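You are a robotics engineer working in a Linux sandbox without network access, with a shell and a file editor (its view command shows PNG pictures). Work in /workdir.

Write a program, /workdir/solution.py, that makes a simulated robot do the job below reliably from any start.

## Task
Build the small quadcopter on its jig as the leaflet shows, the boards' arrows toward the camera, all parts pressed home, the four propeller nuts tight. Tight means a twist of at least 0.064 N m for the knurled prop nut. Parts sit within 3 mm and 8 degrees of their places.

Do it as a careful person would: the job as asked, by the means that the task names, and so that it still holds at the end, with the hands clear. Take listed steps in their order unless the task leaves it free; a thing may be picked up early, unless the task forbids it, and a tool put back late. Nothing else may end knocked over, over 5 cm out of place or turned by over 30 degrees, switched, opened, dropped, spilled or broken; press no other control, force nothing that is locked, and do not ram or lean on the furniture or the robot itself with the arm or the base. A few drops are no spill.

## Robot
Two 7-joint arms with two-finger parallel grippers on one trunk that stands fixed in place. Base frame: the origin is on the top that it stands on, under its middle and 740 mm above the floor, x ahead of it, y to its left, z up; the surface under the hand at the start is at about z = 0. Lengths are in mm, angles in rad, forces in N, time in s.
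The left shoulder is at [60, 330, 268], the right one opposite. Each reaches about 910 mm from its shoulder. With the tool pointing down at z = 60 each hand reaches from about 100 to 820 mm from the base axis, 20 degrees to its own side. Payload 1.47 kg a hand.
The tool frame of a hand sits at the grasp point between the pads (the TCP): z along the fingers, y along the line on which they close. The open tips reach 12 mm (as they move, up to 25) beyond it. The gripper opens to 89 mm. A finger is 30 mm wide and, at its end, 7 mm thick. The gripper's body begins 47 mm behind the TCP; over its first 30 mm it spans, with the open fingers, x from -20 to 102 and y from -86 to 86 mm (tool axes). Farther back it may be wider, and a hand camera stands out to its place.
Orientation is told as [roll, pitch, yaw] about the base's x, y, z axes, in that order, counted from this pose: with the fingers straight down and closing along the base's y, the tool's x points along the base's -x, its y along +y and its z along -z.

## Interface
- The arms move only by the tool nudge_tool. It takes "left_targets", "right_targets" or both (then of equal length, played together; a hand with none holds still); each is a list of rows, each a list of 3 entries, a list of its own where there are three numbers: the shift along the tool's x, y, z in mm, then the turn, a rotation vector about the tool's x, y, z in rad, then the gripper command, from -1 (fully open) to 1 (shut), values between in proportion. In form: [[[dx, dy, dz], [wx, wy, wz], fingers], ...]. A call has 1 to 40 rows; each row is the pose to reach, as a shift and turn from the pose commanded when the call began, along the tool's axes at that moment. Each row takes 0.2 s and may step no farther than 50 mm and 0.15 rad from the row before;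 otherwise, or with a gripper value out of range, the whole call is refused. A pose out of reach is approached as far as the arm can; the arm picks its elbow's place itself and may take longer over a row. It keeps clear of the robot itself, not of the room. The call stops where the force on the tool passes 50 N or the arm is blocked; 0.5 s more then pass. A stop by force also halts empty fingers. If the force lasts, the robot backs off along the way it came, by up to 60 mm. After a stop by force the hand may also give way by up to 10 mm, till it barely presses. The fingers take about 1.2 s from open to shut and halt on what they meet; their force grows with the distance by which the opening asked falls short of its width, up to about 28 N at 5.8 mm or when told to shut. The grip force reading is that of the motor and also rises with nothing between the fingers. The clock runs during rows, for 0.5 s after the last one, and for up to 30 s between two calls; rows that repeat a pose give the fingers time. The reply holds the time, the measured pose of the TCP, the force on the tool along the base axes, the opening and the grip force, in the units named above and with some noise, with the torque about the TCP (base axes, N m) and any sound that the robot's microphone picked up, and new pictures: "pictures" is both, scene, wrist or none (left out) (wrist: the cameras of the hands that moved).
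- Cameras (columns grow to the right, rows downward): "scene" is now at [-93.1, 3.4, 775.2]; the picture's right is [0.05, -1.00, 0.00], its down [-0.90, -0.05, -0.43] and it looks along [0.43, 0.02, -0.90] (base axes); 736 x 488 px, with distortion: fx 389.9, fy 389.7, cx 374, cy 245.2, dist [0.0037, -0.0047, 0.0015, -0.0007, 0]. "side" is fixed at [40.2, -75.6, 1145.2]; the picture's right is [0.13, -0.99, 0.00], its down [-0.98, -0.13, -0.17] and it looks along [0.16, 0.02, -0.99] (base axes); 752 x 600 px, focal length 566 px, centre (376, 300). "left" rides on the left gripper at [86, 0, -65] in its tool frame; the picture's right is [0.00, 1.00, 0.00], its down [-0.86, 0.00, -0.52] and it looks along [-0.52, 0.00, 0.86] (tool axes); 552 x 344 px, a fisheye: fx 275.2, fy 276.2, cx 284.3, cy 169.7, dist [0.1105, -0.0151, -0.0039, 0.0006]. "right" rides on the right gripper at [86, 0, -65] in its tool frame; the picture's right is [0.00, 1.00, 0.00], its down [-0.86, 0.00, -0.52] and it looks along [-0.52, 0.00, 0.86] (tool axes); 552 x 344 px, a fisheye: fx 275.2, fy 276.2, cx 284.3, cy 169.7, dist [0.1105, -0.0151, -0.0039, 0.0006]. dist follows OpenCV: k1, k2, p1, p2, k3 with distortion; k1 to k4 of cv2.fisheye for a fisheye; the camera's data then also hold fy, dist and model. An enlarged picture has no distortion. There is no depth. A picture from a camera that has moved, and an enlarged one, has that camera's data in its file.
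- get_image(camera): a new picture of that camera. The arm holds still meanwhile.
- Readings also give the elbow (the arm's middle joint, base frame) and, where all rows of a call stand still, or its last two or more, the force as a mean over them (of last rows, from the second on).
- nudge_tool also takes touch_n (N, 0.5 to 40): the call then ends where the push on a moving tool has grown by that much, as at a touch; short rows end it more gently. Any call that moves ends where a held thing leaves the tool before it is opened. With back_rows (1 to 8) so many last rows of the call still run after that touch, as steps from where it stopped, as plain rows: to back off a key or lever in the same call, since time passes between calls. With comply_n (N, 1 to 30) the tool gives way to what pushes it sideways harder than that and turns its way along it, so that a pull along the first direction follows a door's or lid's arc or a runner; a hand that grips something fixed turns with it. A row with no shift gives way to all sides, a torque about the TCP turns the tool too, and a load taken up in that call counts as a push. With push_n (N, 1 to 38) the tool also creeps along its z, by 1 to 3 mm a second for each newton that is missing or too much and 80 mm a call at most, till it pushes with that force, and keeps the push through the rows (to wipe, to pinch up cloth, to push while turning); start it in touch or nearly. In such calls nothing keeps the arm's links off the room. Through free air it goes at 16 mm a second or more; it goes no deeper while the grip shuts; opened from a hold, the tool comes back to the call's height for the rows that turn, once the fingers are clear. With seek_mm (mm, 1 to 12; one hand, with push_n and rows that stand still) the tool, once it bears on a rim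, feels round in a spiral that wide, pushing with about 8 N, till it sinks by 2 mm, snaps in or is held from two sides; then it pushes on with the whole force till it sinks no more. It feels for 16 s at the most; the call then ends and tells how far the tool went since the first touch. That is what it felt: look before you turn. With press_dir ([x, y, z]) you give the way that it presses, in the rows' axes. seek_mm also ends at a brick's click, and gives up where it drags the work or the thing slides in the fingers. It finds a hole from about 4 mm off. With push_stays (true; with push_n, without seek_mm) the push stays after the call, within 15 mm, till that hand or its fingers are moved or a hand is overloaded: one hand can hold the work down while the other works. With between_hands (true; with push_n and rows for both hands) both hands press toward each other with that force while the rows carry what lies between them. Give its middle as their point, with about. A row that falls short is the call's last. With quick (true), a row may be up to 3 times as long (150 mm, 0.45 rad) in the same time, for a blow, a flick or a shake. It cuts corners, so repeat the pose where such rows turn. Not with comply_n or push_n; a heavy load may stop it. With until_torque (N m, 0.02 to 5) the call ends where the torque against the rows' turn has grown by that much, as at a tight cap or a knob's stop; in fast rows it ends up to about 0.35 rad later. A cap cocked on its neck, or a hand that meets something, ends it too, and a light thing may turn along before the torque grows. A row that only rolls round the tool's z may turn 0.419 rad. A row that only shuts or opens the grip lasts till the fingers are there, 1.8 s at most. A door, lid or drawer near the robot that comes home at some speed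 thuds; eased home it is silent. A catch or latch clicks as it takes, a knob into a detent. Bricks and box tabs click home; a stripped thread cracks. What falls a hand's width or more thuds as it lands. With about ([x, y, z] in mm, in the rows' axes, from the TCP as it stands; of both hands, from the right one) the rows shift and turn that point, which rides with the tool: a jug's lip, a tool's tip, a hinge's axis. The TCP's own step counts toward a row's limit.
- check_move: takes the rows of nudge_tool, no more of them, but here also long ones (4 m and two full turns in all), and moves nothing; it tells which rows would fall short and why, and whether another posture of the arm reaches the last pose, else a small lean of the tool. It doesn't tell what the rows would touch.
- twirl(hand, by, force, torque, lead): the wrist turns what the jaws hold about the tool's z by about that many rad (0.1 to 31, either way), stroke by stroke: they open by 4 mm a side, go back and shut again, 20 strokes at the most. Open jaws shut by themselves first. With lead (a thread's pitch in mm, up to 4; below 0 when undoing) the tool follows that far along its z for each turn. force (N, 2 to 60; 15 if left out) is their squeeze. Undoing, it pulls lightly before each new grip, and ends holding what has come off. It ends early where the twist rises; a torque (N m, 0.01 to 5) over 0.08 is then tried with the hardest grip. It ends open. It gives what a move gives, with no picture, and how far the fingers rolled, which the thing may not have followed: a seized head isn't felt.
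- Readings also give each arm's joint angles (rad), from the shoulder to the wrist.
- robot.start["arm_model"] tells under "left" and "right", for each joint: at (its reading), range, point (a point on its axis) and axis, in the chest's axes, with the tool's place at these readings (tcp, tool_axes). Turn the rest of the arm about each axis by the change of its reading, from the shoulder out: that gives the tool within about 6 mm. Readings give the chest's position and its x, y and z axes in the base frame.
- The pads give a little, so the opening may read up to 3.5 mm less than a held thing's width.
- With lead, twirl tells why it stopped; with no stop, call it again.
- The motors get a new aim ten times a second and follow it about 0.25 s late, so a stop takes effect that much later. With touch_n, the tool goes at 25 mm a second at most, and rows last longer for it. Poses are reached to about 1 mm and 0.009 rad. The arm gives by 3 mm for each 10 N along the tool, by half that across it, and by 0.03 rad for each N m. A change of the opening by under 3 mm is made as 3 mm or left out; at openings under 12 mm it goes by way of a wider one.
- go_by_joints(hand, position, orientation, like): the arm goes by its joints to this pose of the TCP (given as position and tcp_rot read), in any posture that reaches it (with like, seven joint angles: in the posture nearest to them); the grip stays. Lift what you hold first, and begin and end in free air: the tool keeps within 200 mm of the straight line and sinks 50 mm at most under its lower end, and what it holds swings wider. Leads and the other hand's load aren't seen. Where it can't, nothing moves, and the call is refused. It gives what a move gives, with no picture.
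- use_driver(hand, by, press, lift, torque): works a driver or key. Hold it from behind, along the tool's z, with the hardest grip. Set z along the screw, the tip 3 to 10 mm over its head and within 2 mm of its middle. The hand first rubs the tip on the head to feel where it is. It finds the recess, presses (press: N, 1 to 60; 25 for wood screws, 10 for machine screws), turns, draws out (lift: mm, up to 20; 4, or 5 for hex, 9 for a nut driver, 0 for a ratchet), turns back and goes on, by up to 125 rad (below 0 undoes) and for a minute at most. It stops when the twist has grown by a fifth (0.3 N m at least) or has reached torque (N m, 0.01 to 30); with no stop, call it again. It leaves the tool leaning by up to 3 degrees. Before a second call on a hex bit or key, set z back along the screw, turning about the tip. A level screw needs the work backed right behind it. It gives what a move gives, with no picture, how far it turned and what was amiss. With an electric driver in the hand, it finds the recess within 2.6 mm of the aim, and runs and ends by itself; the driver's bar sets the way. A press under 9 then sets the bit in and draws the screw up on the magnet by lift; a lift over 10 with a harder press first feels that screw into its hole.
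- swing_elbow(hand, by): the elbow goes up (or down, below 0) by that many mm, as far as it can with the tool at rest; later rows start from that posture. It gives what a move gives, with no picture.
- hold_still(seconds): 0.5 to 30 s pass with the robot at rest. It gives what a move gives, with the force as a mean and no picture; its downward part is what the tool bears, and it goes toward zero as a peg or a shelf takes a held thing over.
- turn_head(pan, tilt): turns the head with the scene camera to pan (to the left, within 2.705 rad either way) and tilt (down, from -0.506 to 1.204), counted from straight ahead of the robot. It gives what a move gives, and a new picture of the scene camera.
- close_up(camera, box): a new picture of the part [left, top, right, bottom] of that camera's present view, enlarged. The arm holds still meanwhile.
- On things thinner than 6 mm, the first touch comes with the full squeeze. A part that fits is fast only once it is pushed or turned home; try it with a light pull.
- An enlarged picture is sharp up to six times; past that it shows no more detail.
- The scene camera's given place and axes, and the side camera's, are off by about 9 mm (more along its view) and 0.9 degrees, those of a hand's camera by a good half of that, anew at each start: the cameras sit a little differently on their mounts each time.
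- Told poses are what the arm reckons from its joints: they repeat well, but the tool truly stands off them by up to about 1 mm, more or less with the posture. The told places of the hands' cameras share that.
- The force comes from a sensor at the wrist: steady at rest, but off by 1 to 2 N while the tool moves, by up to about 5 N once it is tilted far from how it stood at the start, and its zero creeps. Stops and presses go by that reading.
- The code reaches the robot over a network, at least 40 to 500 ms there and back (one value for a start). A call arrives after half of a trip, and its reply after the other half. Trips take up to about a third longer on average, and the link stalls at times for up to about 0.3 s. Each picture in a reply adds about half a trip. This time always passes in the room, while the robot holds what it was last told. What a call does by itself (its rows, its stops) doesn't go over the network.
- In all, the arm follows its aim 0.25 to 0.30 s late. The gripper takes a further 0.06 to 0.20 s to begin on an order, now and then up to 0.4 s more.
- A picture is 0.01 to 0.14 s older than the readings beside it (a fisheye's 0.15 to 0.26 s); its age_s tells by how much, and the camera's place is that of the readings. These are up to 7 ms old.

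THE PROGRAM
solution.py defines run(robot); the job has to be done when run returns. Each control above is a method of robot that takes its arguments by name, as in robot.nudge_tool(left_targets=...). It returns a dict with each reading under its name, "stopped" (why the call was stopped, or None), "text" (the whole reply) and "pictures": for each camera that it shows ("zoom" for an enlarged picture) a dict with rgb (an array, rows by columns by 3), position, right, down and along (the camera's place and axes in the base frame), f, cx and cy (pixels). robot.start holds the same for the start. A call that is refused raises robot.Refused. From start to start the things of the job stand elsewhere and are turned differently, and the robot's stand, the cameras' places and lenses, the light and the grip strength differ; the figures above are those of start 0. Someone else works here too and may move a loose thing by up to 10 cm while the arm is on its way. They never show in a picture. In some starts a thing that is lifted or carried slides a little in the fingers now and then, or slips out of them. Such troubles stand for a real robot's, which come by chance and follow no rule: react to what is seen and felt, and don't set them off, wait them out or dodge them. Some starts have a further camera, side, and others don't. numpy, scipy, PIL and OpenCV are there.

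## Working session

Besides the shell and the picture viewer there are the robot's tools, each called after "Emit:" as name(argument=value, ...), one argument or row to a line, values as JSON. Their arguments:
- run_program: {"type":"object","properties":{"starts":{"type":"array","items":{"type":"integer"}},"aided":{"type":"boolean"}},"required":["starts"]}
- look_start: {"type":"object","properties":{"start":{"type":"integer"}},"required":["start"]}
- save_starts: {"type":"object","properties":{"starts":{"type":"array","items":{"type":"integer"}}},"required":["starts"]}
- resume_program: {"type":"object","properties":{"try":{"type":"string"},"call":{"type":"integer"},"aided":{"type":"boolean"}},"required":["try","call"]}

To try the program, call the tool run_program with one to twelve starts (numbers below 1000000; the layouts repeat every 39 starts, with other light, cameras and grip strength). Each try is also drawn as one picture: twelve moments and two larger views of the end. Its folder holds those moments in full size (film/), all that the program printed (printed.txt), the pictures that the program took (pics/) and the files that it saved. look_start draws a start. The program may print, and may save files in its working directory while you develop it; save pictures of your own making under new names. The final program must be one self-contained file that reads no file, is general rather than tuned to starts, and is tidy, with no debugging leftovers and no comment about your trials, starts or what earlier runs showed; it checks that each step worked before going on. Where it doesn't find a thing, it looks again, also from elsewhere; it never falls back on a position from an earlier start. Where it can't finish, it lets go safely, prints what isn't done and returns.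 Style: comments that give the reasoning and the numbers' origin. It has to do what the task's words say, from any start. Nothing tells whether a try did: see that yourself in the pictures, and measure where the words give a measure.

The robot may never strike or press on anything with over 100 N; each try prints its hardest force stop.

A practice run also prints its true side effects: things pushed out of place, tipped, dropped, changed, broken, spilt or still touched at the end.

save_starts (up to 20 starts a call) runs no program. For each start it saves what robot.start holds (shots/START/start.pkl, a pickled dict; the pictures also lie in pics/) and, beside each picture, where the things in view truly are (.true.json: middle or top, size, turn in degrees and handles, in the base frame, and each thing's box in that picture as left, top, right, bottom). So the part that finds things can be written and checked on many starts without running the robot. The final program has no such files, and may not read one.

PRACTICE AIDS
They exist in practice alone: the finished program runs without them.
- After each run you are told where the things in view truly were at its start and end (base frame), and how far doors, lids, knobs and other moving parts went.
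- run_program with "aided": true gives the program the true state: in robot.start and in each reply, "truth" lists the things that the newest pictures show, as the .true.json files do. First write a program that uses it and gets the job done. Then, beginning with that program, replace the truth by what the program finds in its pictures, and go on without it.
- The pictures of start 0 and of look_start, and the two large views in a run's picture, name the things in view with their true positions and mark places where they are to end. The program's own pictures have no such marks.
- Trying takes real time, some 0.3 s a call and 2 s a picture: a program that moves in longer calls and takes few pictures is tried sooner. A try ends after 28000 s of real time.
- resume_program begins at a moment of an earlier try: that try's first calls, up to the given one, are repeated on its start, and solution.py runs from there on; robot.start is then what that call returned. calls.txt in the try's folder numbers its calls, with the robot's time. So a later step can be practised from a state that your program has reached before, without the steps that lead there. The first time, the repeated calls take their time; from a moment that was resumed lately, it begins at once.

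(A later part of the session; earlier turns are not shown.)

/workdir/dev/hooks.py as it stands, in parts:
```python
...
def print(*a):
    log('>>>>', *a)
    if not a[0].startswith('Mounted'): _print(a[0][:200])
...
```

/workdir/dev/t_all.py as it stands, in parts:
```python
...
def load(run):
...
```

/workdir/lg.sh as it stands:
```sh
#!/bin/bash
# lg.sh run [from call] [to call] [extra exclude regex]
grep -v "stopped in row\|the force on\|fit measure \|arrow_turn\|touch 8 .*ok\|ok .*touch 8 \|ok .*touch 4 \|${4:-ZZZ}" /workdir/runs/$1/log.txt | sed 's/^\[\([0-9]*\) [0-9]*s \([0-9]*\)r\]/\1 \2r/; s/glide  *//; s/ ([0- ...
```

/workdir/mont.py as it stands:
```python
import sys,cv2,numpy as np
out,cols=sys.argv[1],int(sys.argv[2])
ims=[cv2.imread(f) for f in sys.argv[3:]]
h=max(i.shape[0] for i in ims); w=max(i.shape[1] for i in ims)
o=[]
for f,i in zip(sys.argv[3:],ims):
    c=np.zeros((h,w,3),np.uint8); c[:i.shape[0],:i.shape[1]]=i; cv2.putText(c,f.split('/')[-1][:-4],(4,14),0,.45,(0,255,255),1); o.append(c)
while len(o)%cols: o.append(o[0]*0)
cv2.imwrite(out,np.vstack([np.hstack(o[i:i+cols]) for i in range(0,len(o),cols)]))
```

Emit:
run_program(
  starts=[51,53],
)

```text
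start 51: the program ran to its end; ended at 301 s after 214 calls; force stops 0; side effects: none; picture: runs/016_start51/film.png
truly, at the start (base frame, mm): speed control board middle [-6.0, -211.0, 5.0], turned 66.0 degrees; flight control board middle [23.0, -415.0, 5.0], turned 11.0 degrees; video board middle [137.0, -86.0, 5.0], turned 0.0 degrees; orange propeller middle [352.0, -242.0, 20.0], turned -16.0 degrees; teal propeller middle [324.0, -338.0, 20.0], turned -16.0 degrees; orange propeller middle [310.0, -386.0, 20.0], turned -16.0 degrees; teal propeller middle [338.0, -290.0, 20.0], turned -16.0 degrees; camera middle [277.0, -195.0, 11.0], turned -105.0 degrees; receiver middle [121.0, -188.0, 6.0], turned 28.0 degrees; battery deck middle [505.0, 184.0, 7.0], turned -16.0 degrees; small battery middle [428.0, -128.0, 12.0], turned 167.0 degrees; antenna middle [198.0, -187.0, 7.0], turned -33.0 degrees; propeller guard middle [216.0, 137.0, 15.0], turned -97.0 degrees; knurled prop nut middle [144.0, -399.0, 7.0], turned -23.0 degrees; propeller guard middle [258.0, 260.0, 15.0], turned -87.0 degrees; knurled prop nut middle [156.0, -348.0, 7.0], turned 39.0 degrees
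truly, at the end (base frame, mm): speed control board middle [295.0, -37.0, 29.0], turned -103.0 degrees; flight control board middle [23.0, -415.0, 5.0], turned 11.0 degrees; video board middle [137.0, -86.0, 5.0], turned 0.0 degrees; orange propeller middle [352.0, -242.0, 20.0], turned -16.0 degrees; teal propeller middle [324.0, -338.0, 20.0], turned -16.0 degrees; orange propeller middle [310.0, -386.0, 20.0], turned -16.0 degrees; teal propeller middle [338.0, -290.0, 20.0], turned -16.0 degrees; camera middle [277.0, -195.0, 11.0], turned -105.0 degrees; receiver middle [121.0, -188.0, 6.0], turned 28.0 degrees; battery deck middle [505.0, 184.0, 7.0], turned -16.0 degrees; small battery middle [428.0, -128.0, 12.0], turned 167.0 degrees; antenna middle [198.0, -187.0, 7.0], turned -33.0 degrees; propeller guard middle [216.0, 137.0, 15.0], turned -97.0 degrees; knurled prop nut middle [144.0, -399.0, 7.0], turned -23.0 degrees; propeller guard middle [258.0, 260.0, 15.0], turned -87.0 degrees; knurled prop nut middle [156.0, -348.0, 7.0], turned 39.0 degrees
Trying another view: the left hand did not get through.
Trying anew: the flight control board cannot be gripped.
Trying anew: the flight control board cannot be gripped.
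Trying anew: the flight control board cannot be gripped.
Trying anew: the flight control board cannot be gripped.
Trying anew: the flight control board cannot be gripped.
Trying anew: the flight control board cannot be gripped.
Trying anew: the flight control board cannot be gripped.
Trying anew: the flight control board cannot be gripped.
Trying anew: the flight control board cannot be gripped.
Trying anew: the flight control board cannot be gripped.
Trying anew: the flight control board cannot be gripped.
Trying anew: the flight control board cannot be gripped.
Trying anew: the flight control board cannot be gripped.
Trying anew: the flight control board cannot be gripped.
Trying anew: the flight control board cannot be gripped.
Trying anew: the flight control board cannot be gripped.
Trying anew: the flight control board cannot be gripped.
Trying anew: the flight control board cannot be gripped.
Trying anew: the flight control board cannot be gripped.
Trying anew: the flight control board cannot be gripped.
STOPPING at 1: the flight control board cannot be brought to its seat

start 53: the program ran to its end; ended at 411 s after 217 calls; force stops 0; side effects: none; picture: runs/016_start53/film.png
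truly, at the start (base frame, mm): speed control board middle [270.0, 8.0, 5.0], turned -115.0 degrees; flight control board middle [87.0, -30.0, 5.0], turned -116.0 degrees; video board middle [304.0, -64.0, 5.0], turned 137.0 degrees; orange propeller middle [465.0, 73.0, 20.0], turned -13.0 degrees; teal propeller middle [443.0, -24.0, 20.0], turned -13.0 degrees; orange propeller middle [432.0, -73.0, 20.0], turned -13.0 degrees; teal propeller middle [454.0, 25.0, 20.0], turned -13.0 degrees; camera middle [111.0, 71.0, 11.0], turned -90.0 degrees; receiver middle [191.0, 52.0, 6.0], turned -25.0 degrees; battery deck middle [597.0, 482.0, 7.0], turned -13.0 degrees; small battery middle [528.0, 172.0, 12.0], turned 167.0 degrees; antenna middle [509.0, -22.0, 7.0], turned 29.0 degrees; propeller guard middle [280.0, 496.0, 15.0], turned -8.0 degrees; knurled prop nut middle [203.0, 255.0, 7.0], turned 72.0 degrees; propeller guard middle [372.0, 626.0, 15.0], turned 135.0 degrees; knurled prop nut middle [235.0, 167.0, 7.0], turned 37.0 degrees
truly, at the end (base frame, mm): speed control board middle [395.0, 264.0, 29.0], turned -103.0 degrees; flight control board middle [87.0, -30.0, 5.0], turned -116.0 degrees; video board middle [304.0, -64.0, 5.0], turned 137.0 degrees; orange propeller middle [465.0, 73.0, 20.0], turned -13.0 degrees; teal propeller middle [443.0, -24.0, 20.0], turned -13.0 degrees; orange propeller middle [432.0, -73.0, 20.0], turned -13.0 degrees; teal propeller middle [454.0, 25.0, 20.0], turned -13.0 degrees; camera middle [111.0, 71.0, 11.0], turned -90.0 degrees; receiver middle [191.0, 52.0, 6.0], turned -25.0 degrees; battery deck middle [597.0, 482.0, 7.0], turned -13.0 degrees; small battery middle [528.0, 172.0, 12.0], turned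 167.0 degrees; antenna middle [509.0, -22.0, 7.0], turned 29.0 degrees; propeller guard middle [280.0, 496.0, 15.0], turned -8.0 degrees; knurled prop nut middle [203.0, 255.0, 7.0], turned 72.0 degrees; propeller guard middle [372.0, 626.0, 15.0], turned 135.0 degrees; knurled prop nut middle [235.0, 167.0, 7.0], turned 37.0 degrees
A patch of the table stays unseen: no hand camera gets there.
A patch of the table stays unseen: no hand camera gets there.
A patch of the table stays unseen: no hand camera gets there.
Trying another view: the left hand did not get through.
Trying another view: the left hand did not get through.
Trying another view: the left hand did not get through.
A patch of the table stays unseen: no hand camera gets there.
A patch of the table stays unseen: no hand camera gets there.
A patch of the table stays unseen: no hand camera gets there.
A patch of the table stays unseen: no hand camera gets there.
A patch of the table stays unseen: no hand camera gets there.
STOPPING at 1: no flight control board is to be seen
```

```bash
cd /workdir; W=200 ./lg.sh 016_start51 0 150 "fit " | awk '!seen[substr($0, index($0,$3))]++' | head -90
```

```text
22 75r hand_eye (array([ 3.04, 0.82, -2.2 , 0.36, -0.78, -0.13]), array([293.91, -36.38, 21.4 ]), np.float64(167.19))
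22 85r take_in_scene ante[197,-187,7]54 batt[428,-128,11]85 came[276,-194,10]78 deck[506,184,7]89 flig[21,-415,4]50 guar[385,171,15]72 guar[215,137,15]62 guar[370,305,15]60 guar[257,261,15]53 nut[156,
22 85r ==== step 0 speed control board at x 0, y 0 of the frame
25 105r REFUSED go_by_joints it found no way there; nothing moved
25 105r swing FAILED to [ -96.16 -120.89 190. ] at [225.1 -11.9 189.9]
25 106r swing FAILED to [ -96.16 -120.89 260. ] at [225.1 -11.9 189.9]
26 108r swing FAILED to [ -96.16 -120.89 135. ] at [225.6 -12.3 260.5]
26 108r >>>> Trying another view: the left hand did not get through.
30 123r look_round left [ -8. -209. 4.] spee[-6,-211,4]78 rece[120,-189,6]79
36 132r is_allowed NO right [ -6.34 -210.53 29.3 ] z [ 0.31 -0.14 -0.94] x [-0.86 0.39 -0.34]
46 137r next_move left spee[-7,-210,4]78 cost 41.3 w 38 margin 5.0 lean 0.35->0.35 goal [497.99 314.89 0. ] TABLE
54 153r pick width 37.9 force 27.4
62 189r stop touch 2.5 off [ 0.64 -0.26 2.01] F [-0.1, 0.3, 0.1] w 37.9 sq 27.7
68 200r look_round left [498. 315. 4.] deck[506,184,7]89 guar[370,305,15]60 nut[603,224,7]39 spee[498,316,5]76
83 235r next_move left spee[498,315,5]76 cost 13.4 w 38 margin 5.0 lean 0.50->0.50 goal [144.54 79.6 0. ] TABLE
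91 248r pick width 37.9 force 27.5
97 268r stop touch 2.5 off [ 0.83 -0.57 1.52] F [0.2, 0.6, 0.2] w 37.9 sq 28.1
104 280r look_round left [145. 80. 4.] spee[146,80,5]73 guar[215,137,15]44
113 285r next_move left spee[146,79,4]73 cost 6.3 w 38 margin 5.0 lean 0.00->0.00 goal [293.91 -36.38 23.8 ] seat
121 299r pick width 37.9 force 28.1
127 325r stop touch 14 off [-0.03 -0.2 11.85] F [-0.5, 0.2, 1.1] w 37.9 sq 28.1
130 331r ==== step 1 flight control board at x 0, y 0 of the frame
143 364r hand_eye (array([-0.88, 0.65, -6.81, 0.08, 0.11, -0.56]), array([295. , -36.9, 21.4]), np.float64(167.2))
147 377r look_round right [ 21. -415. 4.] flig[25,-415,4]68 nut[147,-398,7]77
149 381r is_allowed NO right [ 25.32 -418.81 30.8 ] z [-0.12 0.6 -0.8 ] x [ 0.16 -0.78 -0.61]
150 382r is_allowed NO right [ 24.82 -416.31 30.78] z [-0.09 0.47 -0.88] x [ 0.17 -0.86 -0.48]
150 383r >>>> Trying anew: the flight control board cannot be gripped.
```

```bash
cd /workdir; W=420 ./lg.sh 016_start53 0 300 "fit " | awk '!seen[substr($0, index($0,$3))]++' | cut -c1-420 | head -60
```

```text
21 64r hand_eye (array([ 3.15, -0.42, 6.32, 0.55, 0.08, -0.16]), array([393.74, 263.75, 21.4 ]), np.float64(167.37))
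21 80r take_in_scene ante[510,-20,7]53 batt[528,173,12]76 came[112,72,10]61 deck[596,482,7]81 guar[458,493,15]77 guar[513,619,15]77 nut[186,-125,7]94 nut[204,256,7]91 nut[235,168,7]91 nut[219,-80,7]88 nut[568,-253,7]44 nut[577,-199,7]35 nut[574,-215,7]34 nut[583,-166,7]34 oran[431,-71,20]79 oran[464,75,20]75 rece[191,53,6]85 rece[550,21,9]55 rece[379,-308,6]45 rece[704,535,6]44 rece[728,595,9]43 rece[585,-150,6]40 re
21 80r ==== step 0 speed control board at x 0, y 0 of the frame
23 99r look_round left [270. 9. 4.] vide[304,-64,4]76 spee[269,8,5]73 nut[217,-82,7]78 rece[190,52,6]68
24 101r next_move left spee[270,8,5]73 cost 6.8 w 38 margin 5.0 lean 0.00->0.00 goal [393.74 263.75 23.8 ] seat
32 115r pick width 38.0 force 28.5
38 140r stop touch 14 off [ 0.32 -0.38 11.3 ] F [-0.2, 0.0, 1.0] w 38.0 sq 27.5
41 145r ==== step 1 flight control board at x 0, y 0 of the frame
52 175r take_in_scene ante[510,-20,7]56 batt[528,173,12]77 came[112,72,10]60 deck[596,482,7]83 guar[513,619,15]78 guar[459,494,15]76 nut[186,-124,7]94 nut[235,168,7]91 nut[204,256,7]91 nut[219,-80,7]88 nut[568,-253,7]44 nut[574,-215,7]34 oran[431,-71,20]79 oran[463,75,20]75 rece[550,21,9]55 rece[191,53,6]86 rece[176,652,6]51 rece[702,532,6]44 rece[729,596,9]42 rece[193,-225,9]40 rece[326,449,6]40 rece[718,583,6]40 re
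54 190r look_round left [336. 549. 0.] guar[458,495,15]56 guar[276,497,15]36
56 199r look_round left [162. 491. 0.] guar[276,497,15]36
56 199r >>>> A patch of the table stays unseen: no hand camera gets there.
58 205r look_round left [685. 357. 0.] 
60 212r look_round left [261. 653. 0.] 
62 218r look_round left [404. 632. 0.] guar[370,630,15]48 guar[512,621,15]40
64 224r look_round left [297. 435. 0.] guar[279,496,15]49
66 230r look_round left [489. 255. 0.] batt[528,172,12]75
68 234r look_round left [415. 358. 0.] 
70 238r look_round left [371. 171. 0.] oran[463,75,20]78 nut[234,167,7]77
72 244r look_round left [735. 517. 0.] 
75 249r look_round left [117. 403. 0.] 
77 256r look_round left [ 574. -172. 0.] rece[544,-269,9]35
79 263r look_round left [216. 565. 0.] guar[280,497,15]71
81 270r look_round left [ 397. -192. 0.] oran[431,-71,20]79
84 281r look_round left [100. 13. 0.] rece[190,52,6]76 came[110,71,10]67 rece[80,-27,9]54 rece[83,-43,9]40
86 289r look_round left [432. 539. 0.] guar[370,630,15]48 guar[512,621,15]40 guar[458,494,15]50
88 298r look_round left [ 219. -163. 0.] vide[304,-63,4]76 nut[185,-125,7]89 nut[218,-80,7]84 rece[183,-253,9]35 rece[180,-267,6]33 rece[188,-230,6]32 rece[250,-161,9]30
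90 306r look_round left [ 60. 478. 0.] 
92 313r look_round left [ 463. -121. 0.] teal[441,-24,20]92 oran[430,-72,20]89 ante[508,-21,7]62 rece[401,-219,9]37 rece[571,-158,6]31
95 320r look_round left [751. 427. 0.] 
97 325r look_round left [348. 706. 0.] guar[371,628,15]50
99 329r REFUSED go_by_joints it found no way there; nothing moved
99 329r swing FAILED to [-69.71 -98.63 220. ] at [291.2 632.4 219.9]
99 329r swing FAILED to [-69.71 -98.63 260. ] at [291.2 632.4 219.9]
100 330r swing FAILED to [-69.71 -98.63 220. ] at [291.5 632.6 260.4]
100 330r >>>> Trying another view: the left hand did not get through.
101 331r is_allowed NO left [-142.76 -8.37 220. ] z [ 0. 0. -1.] x [-0.92 0.38 0. ]
102 332r is_allowed NO left [-115.67 32.18 220. ] z [ 0. 0. -1.] x [-0.71 0.71 0. ]
103 333r swing FAILED to [-152.28 -56.21 220. ] at [291.5 632.6 260.4]
104 336r swing FAILED to [-142.76 -104.04 340. ] at [291.5 632.6 260.4]
105 338r swing FAILED to [-142.76 -104.04 340. ] at [291. 632. 339.6]
109 345r look_round left [-27. -56. 0.] rece[83,-43,9]40
112 353r look_round left [517. 692. 0.] guar[512,620,15]51
114 358r look_round left [643. -89. 0.] rece[619,7,9]37 rece[569,-149,9]35
116 366r look_round left [160. 639. 0.] 
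118 371r look_round left [634. 664. 0.] guar[512,620,15]51
120 374r look_round left [789. 591. 0.] 
123 381r look_round left [246. 743. 0.] 
125 390r look_round left [ 439. -276. 0.] rece[385,-311,6]41 rece[365,-189,9]36 rece[350,-185,9]32 rece[381,-264,9]31
127 399r look_round left [ 197. -256. 0.] nut[184,-126,7]85 rece[187,-263,9]33 rece[197,-218,6]32
130 405r look_round left [-101. -162. 0.] 
141 444r take_in_scene ante[508,-21,7]53 batt[528,173,12]77 came[112,72,10]61 deck[596,482,7]82 guar[458,493,15]77 guar[512,619,15]76 nut[186,-125,7]94 nut[236,168,7]92 nut[204,256,7]91 nut[219,-80,7]89 nut[568,-253,7]45 oran[431,-71,20]77 oran[463,75,20]76 rece[550,21,9]55 rece[619,7,9]37 rece[83,-43,9]40 rece[191,53,6]85 rece[704,535,6]44 rece[729,595,9]43 rece[380,-307,6]43 rece[585,-150,6]41 rece[719,583,6]39 rec
143 460r look_round left [336. 549. 0.] guar[459,495,15]51 guar[276,497,15]37
145 467r look_round left [162. 491. 0.] guar[276,497,15]37
147 473r look_round left [665. 324. 0.] 
149 478r look_round left [261. 653. 0.] guar[368,628,15]36
151 483r look_round left [404. 632. 0.] guar[512,619,15]76 guar[371,627,15]66
153 488r look_round left [715. 485. 0.] deck[596,483,7]89
155 493r look_round left [297. 435. 0.] guar[280,496,15]63
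157 497r look_round left [489. 255. 0.] batt[527,173,12]84
```

```bash
cd /workdir; python3 - <<'E'
import glob,json,numpy as np
for f in sorted(glob.glob('runs/016_start53/pics/*zoom.json')):
    p=json.load(open(f))
    if np.hypot(p['position'][0]-100,p['position'][1])<230 and p['position'][2]<500: print(f,p['position'])
E
grep -c . runs/016_start53/calls.txt; ls runs/016_start53/pics | wc -l
```

```text
runs/016_start53/pics/027_zoom.json [268.8, 94.9, 199.7]
runs/016_start53/pics/028_zoom.json [269.1, 95.4, 199.3]
runs/016_start53/pics/033_zoom.json [304.5, 86.9, 120.9]
runs/016_start53/pics/100_zoom.json [73.5, 38.9, 284.6]
runs/016_start53/pics/105_zoom.json [182.2, -163.6, 284.5]
runs/016_start53/pics/159_zoom.json [277.5, -61.0, 284.7]
runs/016_start53/pics/208_zoom.json [74.1, 38.7, 284.7]
runs/016_start53/pics/214_zoom.json [181.6, -162.4, 283.6]
208
208
```

```bash
cd /workdir; P=runs/016_start53/pics; python3 mont.py v/a.png 3 $P/100_zoom.png $P/105_zoom.png $(ls $P/*scene.png | tail -1); grep -n "is_allowed\|next_move" runs/016_start51/log.txt | cut -c1-170 | head -12
```

```text
15:[36 65s 132r] is_allowed NO right [  -6.34 -210.53   29.3 ] z [ 0.31 -0.14 -0.94] x [-0.86  0.39 -0.34] (2r)
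16:[46 65s 137r] next_move left spee[-7,-210,4]78 cost 41.3 w 38 margin 5.0 lean 0.35->0.35 goal [497.99 314.89   0.  ] TABLE (51r)
27:[83 110s 235r] next_move left spee[498,315,5]76 cost 13.4 w 38 margin 5.0 lean 0.50->0.50 goal [144.54  79.6    0.  ] TABLE (41r)
38:[113 156s 285r] next_move left spee[146,79,4]73 cost 6.3 w 38 margin 5.0 lean 0.00->0.00 goal [293.91 -36.38  23.8 ] seat (13r)
53:[149 225s 381r] is_allowed NO right [  25.32 -418.81   30.8 ] z [-0.12  0.6  -0.8 ] x [ 0.16 -0.78 -0.61] (1r)
54:[149 225s 381r] is_allowed NO right [  25.32 -418.81   30.8 ] z [-0.12  0.6  -0.8 ] x [ 0.16 -0.78 -0.61] (0r)
55:[150 225s 382r] is_allowed NO right [  24.82 -416.31   30.78] z [-0.09  0.47 -0.88] x [ 0.17 -0.86 -0.48] (1r)
56:[150 225s 382r] is_allowed NO right [  24.82 -416.31   30.78] z [-0.09  0.47 -0.88] x [ 0.17 -0.86 -0.48] (0r)
57:[150 225s 382r] is_allowed NO right [  25.32 -418.81   30.8 ] z [-0.12  0.6  -0.8 ] x [ 0.16 -0.78 -0.61] (0r)
58:[150 225s 382r] is_allowed NO right [  25.32 -418.81   30.8 ] z [-0.12  0.6  -0.8 ] x [ 0.16 -0.78 -0.61] (0r)
59:[150 225s 382r] is_allowed NO right [  24.82 -416.31   30.78] z [-0.09  0.47 -0.88] x [ 0.17 -0.86 -0.48] (0r)
60:[150 225s 382r] is_allowed NO right [  24.82 -416.31   30.78] z [-0.09  0.47 -0.88] x [ 0.17 -0.86 -0.48] (0r)
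```

View /workdir/v/a.png

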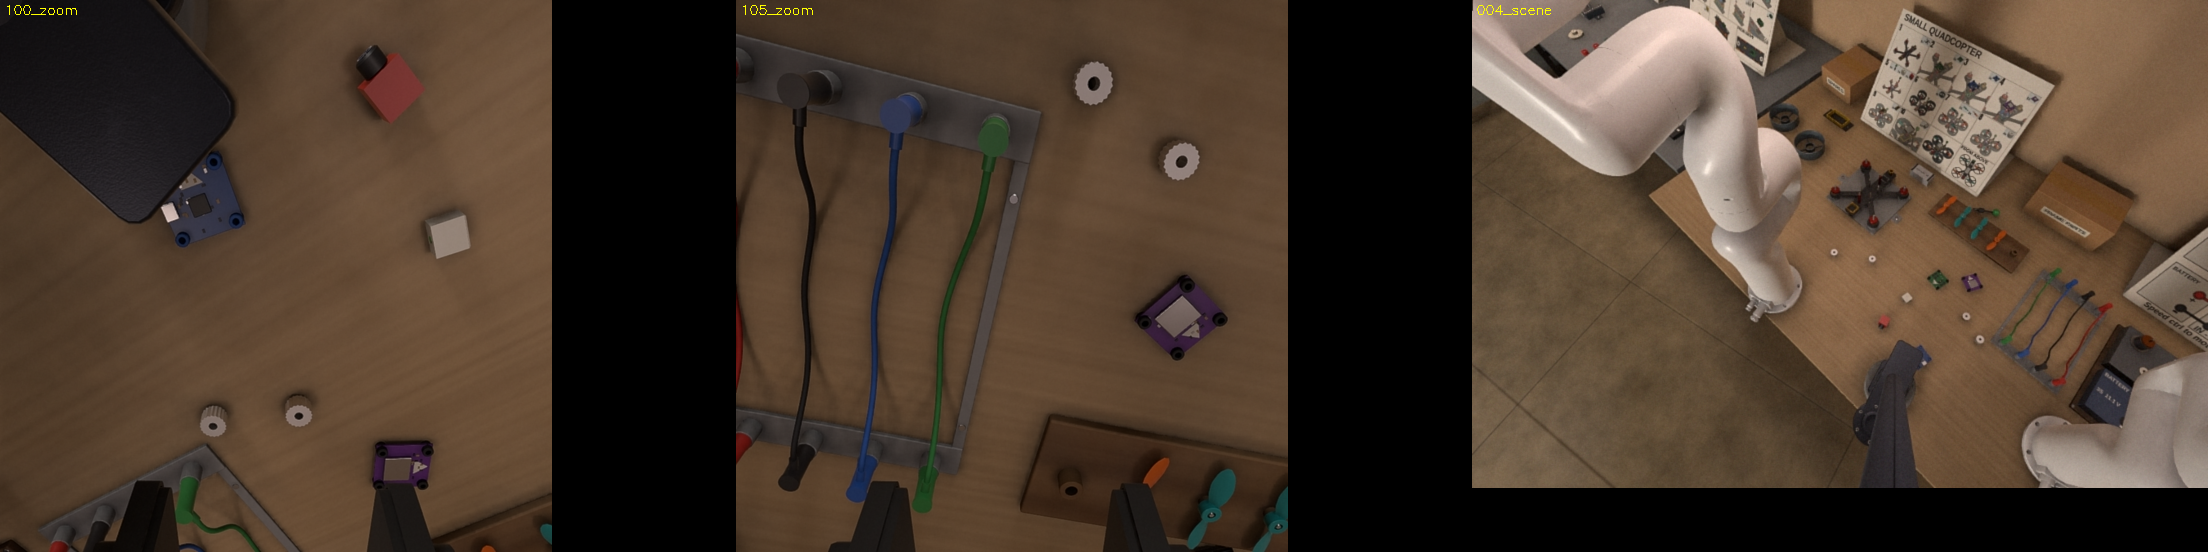

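```bash
cd /workdir; wc -l src/*.py; ls runs | tail -30
```

```text
    73 src/10_geometry.py
   155 src/20_shapes.py
   224 src/30_vision.py
   202 src/40_models.py
   225 src/45_finding.py
   227 src/50_arm.py
   137 src/55_room.py
   110 src/58_moving.py
   233 src/60_seeing.py
   195 src/70_planning.py
   251 src/75_handling.py
    78 src/80_job.py
  2110 total
007_start1
007_start10
007_start11
007_start2
007_start3
007_start4
007_start5
007_start6
007_start7
007_start8
007_start9
008_start0
009_start0
010_start10
010_start4
011_start10
012_start10
013_start0
013_start12
014_start39
014_start40
014_start41
014_start42
014_start43
014_start44
014_start45
014_start46
015_start39
016_start51
016_start53
```

```bash
cd /workdir; cat src/10_geometry.py src/20_shapes.py
```

```text
import collections
import contextlib
import functools
import itertools

import cv2
import numpy as np
from scipy import ndimage, spatial
from scipy.optimize import least_squares
from scipy.spatial.transform import Rotation

# ---------------------------------------------------------------------------------------------
# Poses: 4x4 matrices, lengths in mm.
# ---------------------------------------------------------------------------------------------

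FINGERS_DOWN = np.diag([-1.0, 1.0, -1.0, 1.0])      # the tool's axes at roll = pitch = yaw = 0


def shift(x=0.0, y=0.0, z=0.0):
    pose = np.eye(4)
    pose[:3, 3] = x, y, z
    return pose


def turn(x=0.0, y=0.0, z=0.0):
    """The pose turned by this rotation vector."""
    pose = np.eye(4)
    pose[:3, :3] = cv2.Rodrigues(np.array([x, y, z], float))[0]
    return pose


def inverse(pose):
    back = np.eye(4)
    back[:3, :3] = pose[:3, :3].T
    back[:3, 3] = -pose[:3, :3].T @ pose[:3, 3]
    return back


def carry(pose, points):
    return np.asarray(points, float) @ pose[:3, :3].T + pose[:3, 3]


def as_pose(step):
    """Six numbers (shift, rotation vector) as a pose."""
    return shift(*step[:3]) @ turn(*step[3:])


def as_step(pose):
    return np.r_[pose[:3, 3], Rotation.from_matrix(pose[:3, :3]).as_rotvec()]


def heading(pose):
    return np.arctan2(pose[1, 0], pose[0, 0])


def lean(pose):
    """Angle between the pose's z axis and the vertical."""
    return np.arccos(np.clip(pose[2, 2], -1.0, 1.0))


def levelled(tool):
    """The orientation with the fingers straight down that closes the same way as this tool."""
    return turn(z=np.arctan2(-tool[0, 1], tool[1, 1])) @ FINGERS_DOWN


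def wrap(angle, period=2 * np.pi):
    return (angle + period / 2) % period - period / 2


def unit(vectors):
    return vectors / np.maximum(np.linalg.norm(vectors, axis=-1, keepdims=True), 1e-9)


# ---------------------------------------------------------------------------------------------
# Shapes: every thing is a few boxes and cylinders. They give the edges to look for in a picture,
# tell which edges are hidden, and serve for the clearance checks.
# ---------------------------------------------------------------------------------------------

CORNERS = (1, 1), (1, -1), (-1, -1), (-1, 1)


class Solid:
    """A box or cylinder, maybe with a bore, along the z of its own pose.

    edges names those that show in pictures: t(op), b(ottom), s(ides), h (the bore's upper rim).
    """

    def __init__(self, is_round, pose, half, bore, edges):
        self.is_round, self.pose, self.edges = is_round, pose, edges
        self.half = np.array(half, float)
        self.bore = None if bore is None else np.array(bore, float)
        self.back = inverse(pose)

    def moved(self, pose):
        return Solid(self.is_round, pose @ self.pose, self.half, self.bore, self.edges)

    def corners(self, margin=0.0):
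        """The corners of its hull; a cylinder counts as a twelve-sided prism."""
        angle = np.arange(12) * np.pi / 6
        base = np.c_[np.cos(angle), np.sin(angle)] if self.is_round else np.array(CORNERS)
        return carry(self.pose, np.vstack([np.insert(base, 2, z, 1) for z in (-1, 1)])
                     * (self.half + margin))

    def _rim(self, half, z, pitch):
        if self.is_round:
            count = max(8, int(2 * np.pi * half[0] / pitch))
            angle = np.arange(count) * 2 * np.pi / count
            c, s = np.cos(angle), np.sin(angle)
            return [(np.c_[half[0] * c, half[0] * s, np.full(count, z)], np.c_[-s, c, 0 * c])]
        corners = [(half[0] * a, half[1] * b, z) for a, b in ((1, 1), (-1, 1), (-1, -1), (1, -1))]
        return [self._line(corners[i - 1], corners[i], pitch) for i in range(4)]

    @staticmethod
    def _line(start, end, pitch):
        along = np.subtract(end, start)
        count = max(1, int(np.linalg.norm(along) / pitch - 0.37))
        share = (np.arange(count)[:, None] + 1.0) / (count + 1)
        return start + share * along, np.tile(unit(along), (count, 1))

    def outline(self, eye, pitch):
        """Points on the edges, and the edges' directions, as seen from eye."""
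        x, y, z = self.half
        curves = []
        if "t" in self.edges:
            curves += self._rim(self.half, z, pitch)
        if "b" in self.edges:
            curves += self._rim(self.half, -z, pitch)
        if "h" in self.edges:
            curves += self._rim(self.bore, z, pitch)
        if "s" in self.edges:
            feet = [(x, y), (-x, y), (-x, -y), (x, -y)]
            if self.is_round:
                ex, ey, _ = carry(self.back, eye)
                spread = np.arccos(min(1.0, x / max(np.hypot(ex, ey), 1e-6)))
                feet = [(x * np.cos(a), x * np.sin(a))
                        for a in np.arctan2(ey, ex) + np.array([spread, -spread])]
            curves += [self._line((a, b, -z), (a, b, z), pitch) for a, b in feet]
        return [(carry(self.pose, p), t @ self.pose[:3, :3].T) for p, t in curves]

    def _crossing(self, half, start, ray):
        """Where rays enter and leave the endless prism of this cross-section."""
        if self.is_round:
            a = (ray[:, :2] ** 2).sum(1) + 1e-12
            b = (ray[:, :2] * start[:, :2]).sum(1)
            root = b * b - a * ((start[:, :2] ** 2).sum(1) - half[0] ** 2)
            gap = np.sqrt(np.abs(root)) * np.sign(root)
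            return (-b - gap) / a, (-b + gap) / a
        ends = (np.array([-1, 1])[:, None, None] * half[:2] - start[:, :2]) / ray[:, :2]
        return ends.min(0).max(1), ends.max(0).min(1)

    def hides(self, points, eye):
        """Which points the solid hides from eye; it is shrunk a little to spare its own edges."""
        start = carry(self.back, points)
        ray = carry(self.back, eye) - start + 1e-9
        near, far = self._crossing(self.half - 0.05, start, ray)
        ends = (np.array([[-1], [1]]) * (self.half[2] - 0.05) - start[:, 2]) / ray[:, 2]
        near = np.maximum(np.maximum(near, ends.min(0)), 0.0)
        far = np.minimum(np.minimum(far, ends.max(0)), 1.0)
        hit = near < far
        if self.bore is not None:
            enter, leave = self._crossing(self.bore + 0.05, start, ray)
            hit &= (enter > near) | (leave < far)
        return hit

    def distance(self, points):
        """How far points lie outside the solid (below 0: inside)."""
        p = np.abs(carry(self.back, points))
        if self.is_round:
            radial = np.hypot(p[:, 0], p[:, 1])
            out = np.c_[radial - self.half[0], p[:, 2] - self.half[2]]
            if self.bore is not None:
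                out[:, 0] = np.maximum(out[:, 0], self.bore[0] - radial)
        else:
            out = p - self.half
        return np.linalg.norm(np.maximum(out, 0), axis=1) + np.minimum(out.max(1), 0)


def box(length, width, low, high, at=(0, 0), wall=None, edges="tbs"):
    half = np.array([length / 2, width / 2, (high - low) / 2])
    bore = None if wall is None else half - wall
    return Solid(False, shift(*at, (low + high) / 2), half, bore, edges)


def cylinder(diameter, low, high, at=(0, 0), bore=None, edges="tbs"):
    half = diameter / 2, diameter / 2, (high - low) / 2
    return Solid(True, shift(*at, (low + high) / 2), half, bore and [bore / 2] * 3, edges)


def rod(start, end, diameter):
    """A cylinder between two points, reaching a radius beyond each."""
    along = np.subtract(end, start, dtype=float)
    tip = unit(np.cross([0, 0, 1], along + 1e-6)) * np.arccos(unit(along)[2])
    solid = cylinder(diameter, -diameter / 2, np.linalg.norm(along) + diameter / 2)
    return solid.moved(shift(*start) @ turn(*tip))


def placed(shape, pose):
    return [solid.moved(pose) for solid in shape]


def cloud_of(shape, pitch=2.0):
    """Points all over a shape's surface, about pitch apart."""
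    points = []
    for solid in shape:
        spans = [np.linspace(-half, half, int(2 * half / pitch) + 2) for half in solid.half]
        inside = np.stack(np.meshgrid(*spans), -1).reshape(-1, 3)
        if solid.is_round:
            radius = np.hypot(inside[:, :1], inside[:, 1:2]) + 1e-9
            inside[:, :2] *= np.clip(radius, 0 if solid.bore is None else solid.bore[0],
                                     solid.half[0]) / radius
        elif solid.bore is not None:
            inside = inside[(np.abs(inside[:, :2]) >= solid.bore[:2]).any(1)]
        inside = carry(solid.pose, inside)
        inside = inside[solid.distance(inside) > -0.1]
        points.append(inside[np.unique(np.rint(inside * 1.5 / pitch), axis=0, return_index=True)[1]])
    return np.vstack(points)


def visible_edges(shape, eye, pitch, screens=()):
    """Edge points and directions of a shape that eye sees; screens are other solids in the way."""
    curves = [curve for solid in shape for curve in solid.outline(eye, pitch)]
    points, tangents = (np.vstack(column) for column in zip(*curves))
    seen = np.ones(len(points), bool)
    for solid in list(shape) + list(screens):
        seen &= ~solid.hides(points, eye)
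    return points, tangents, seen
```

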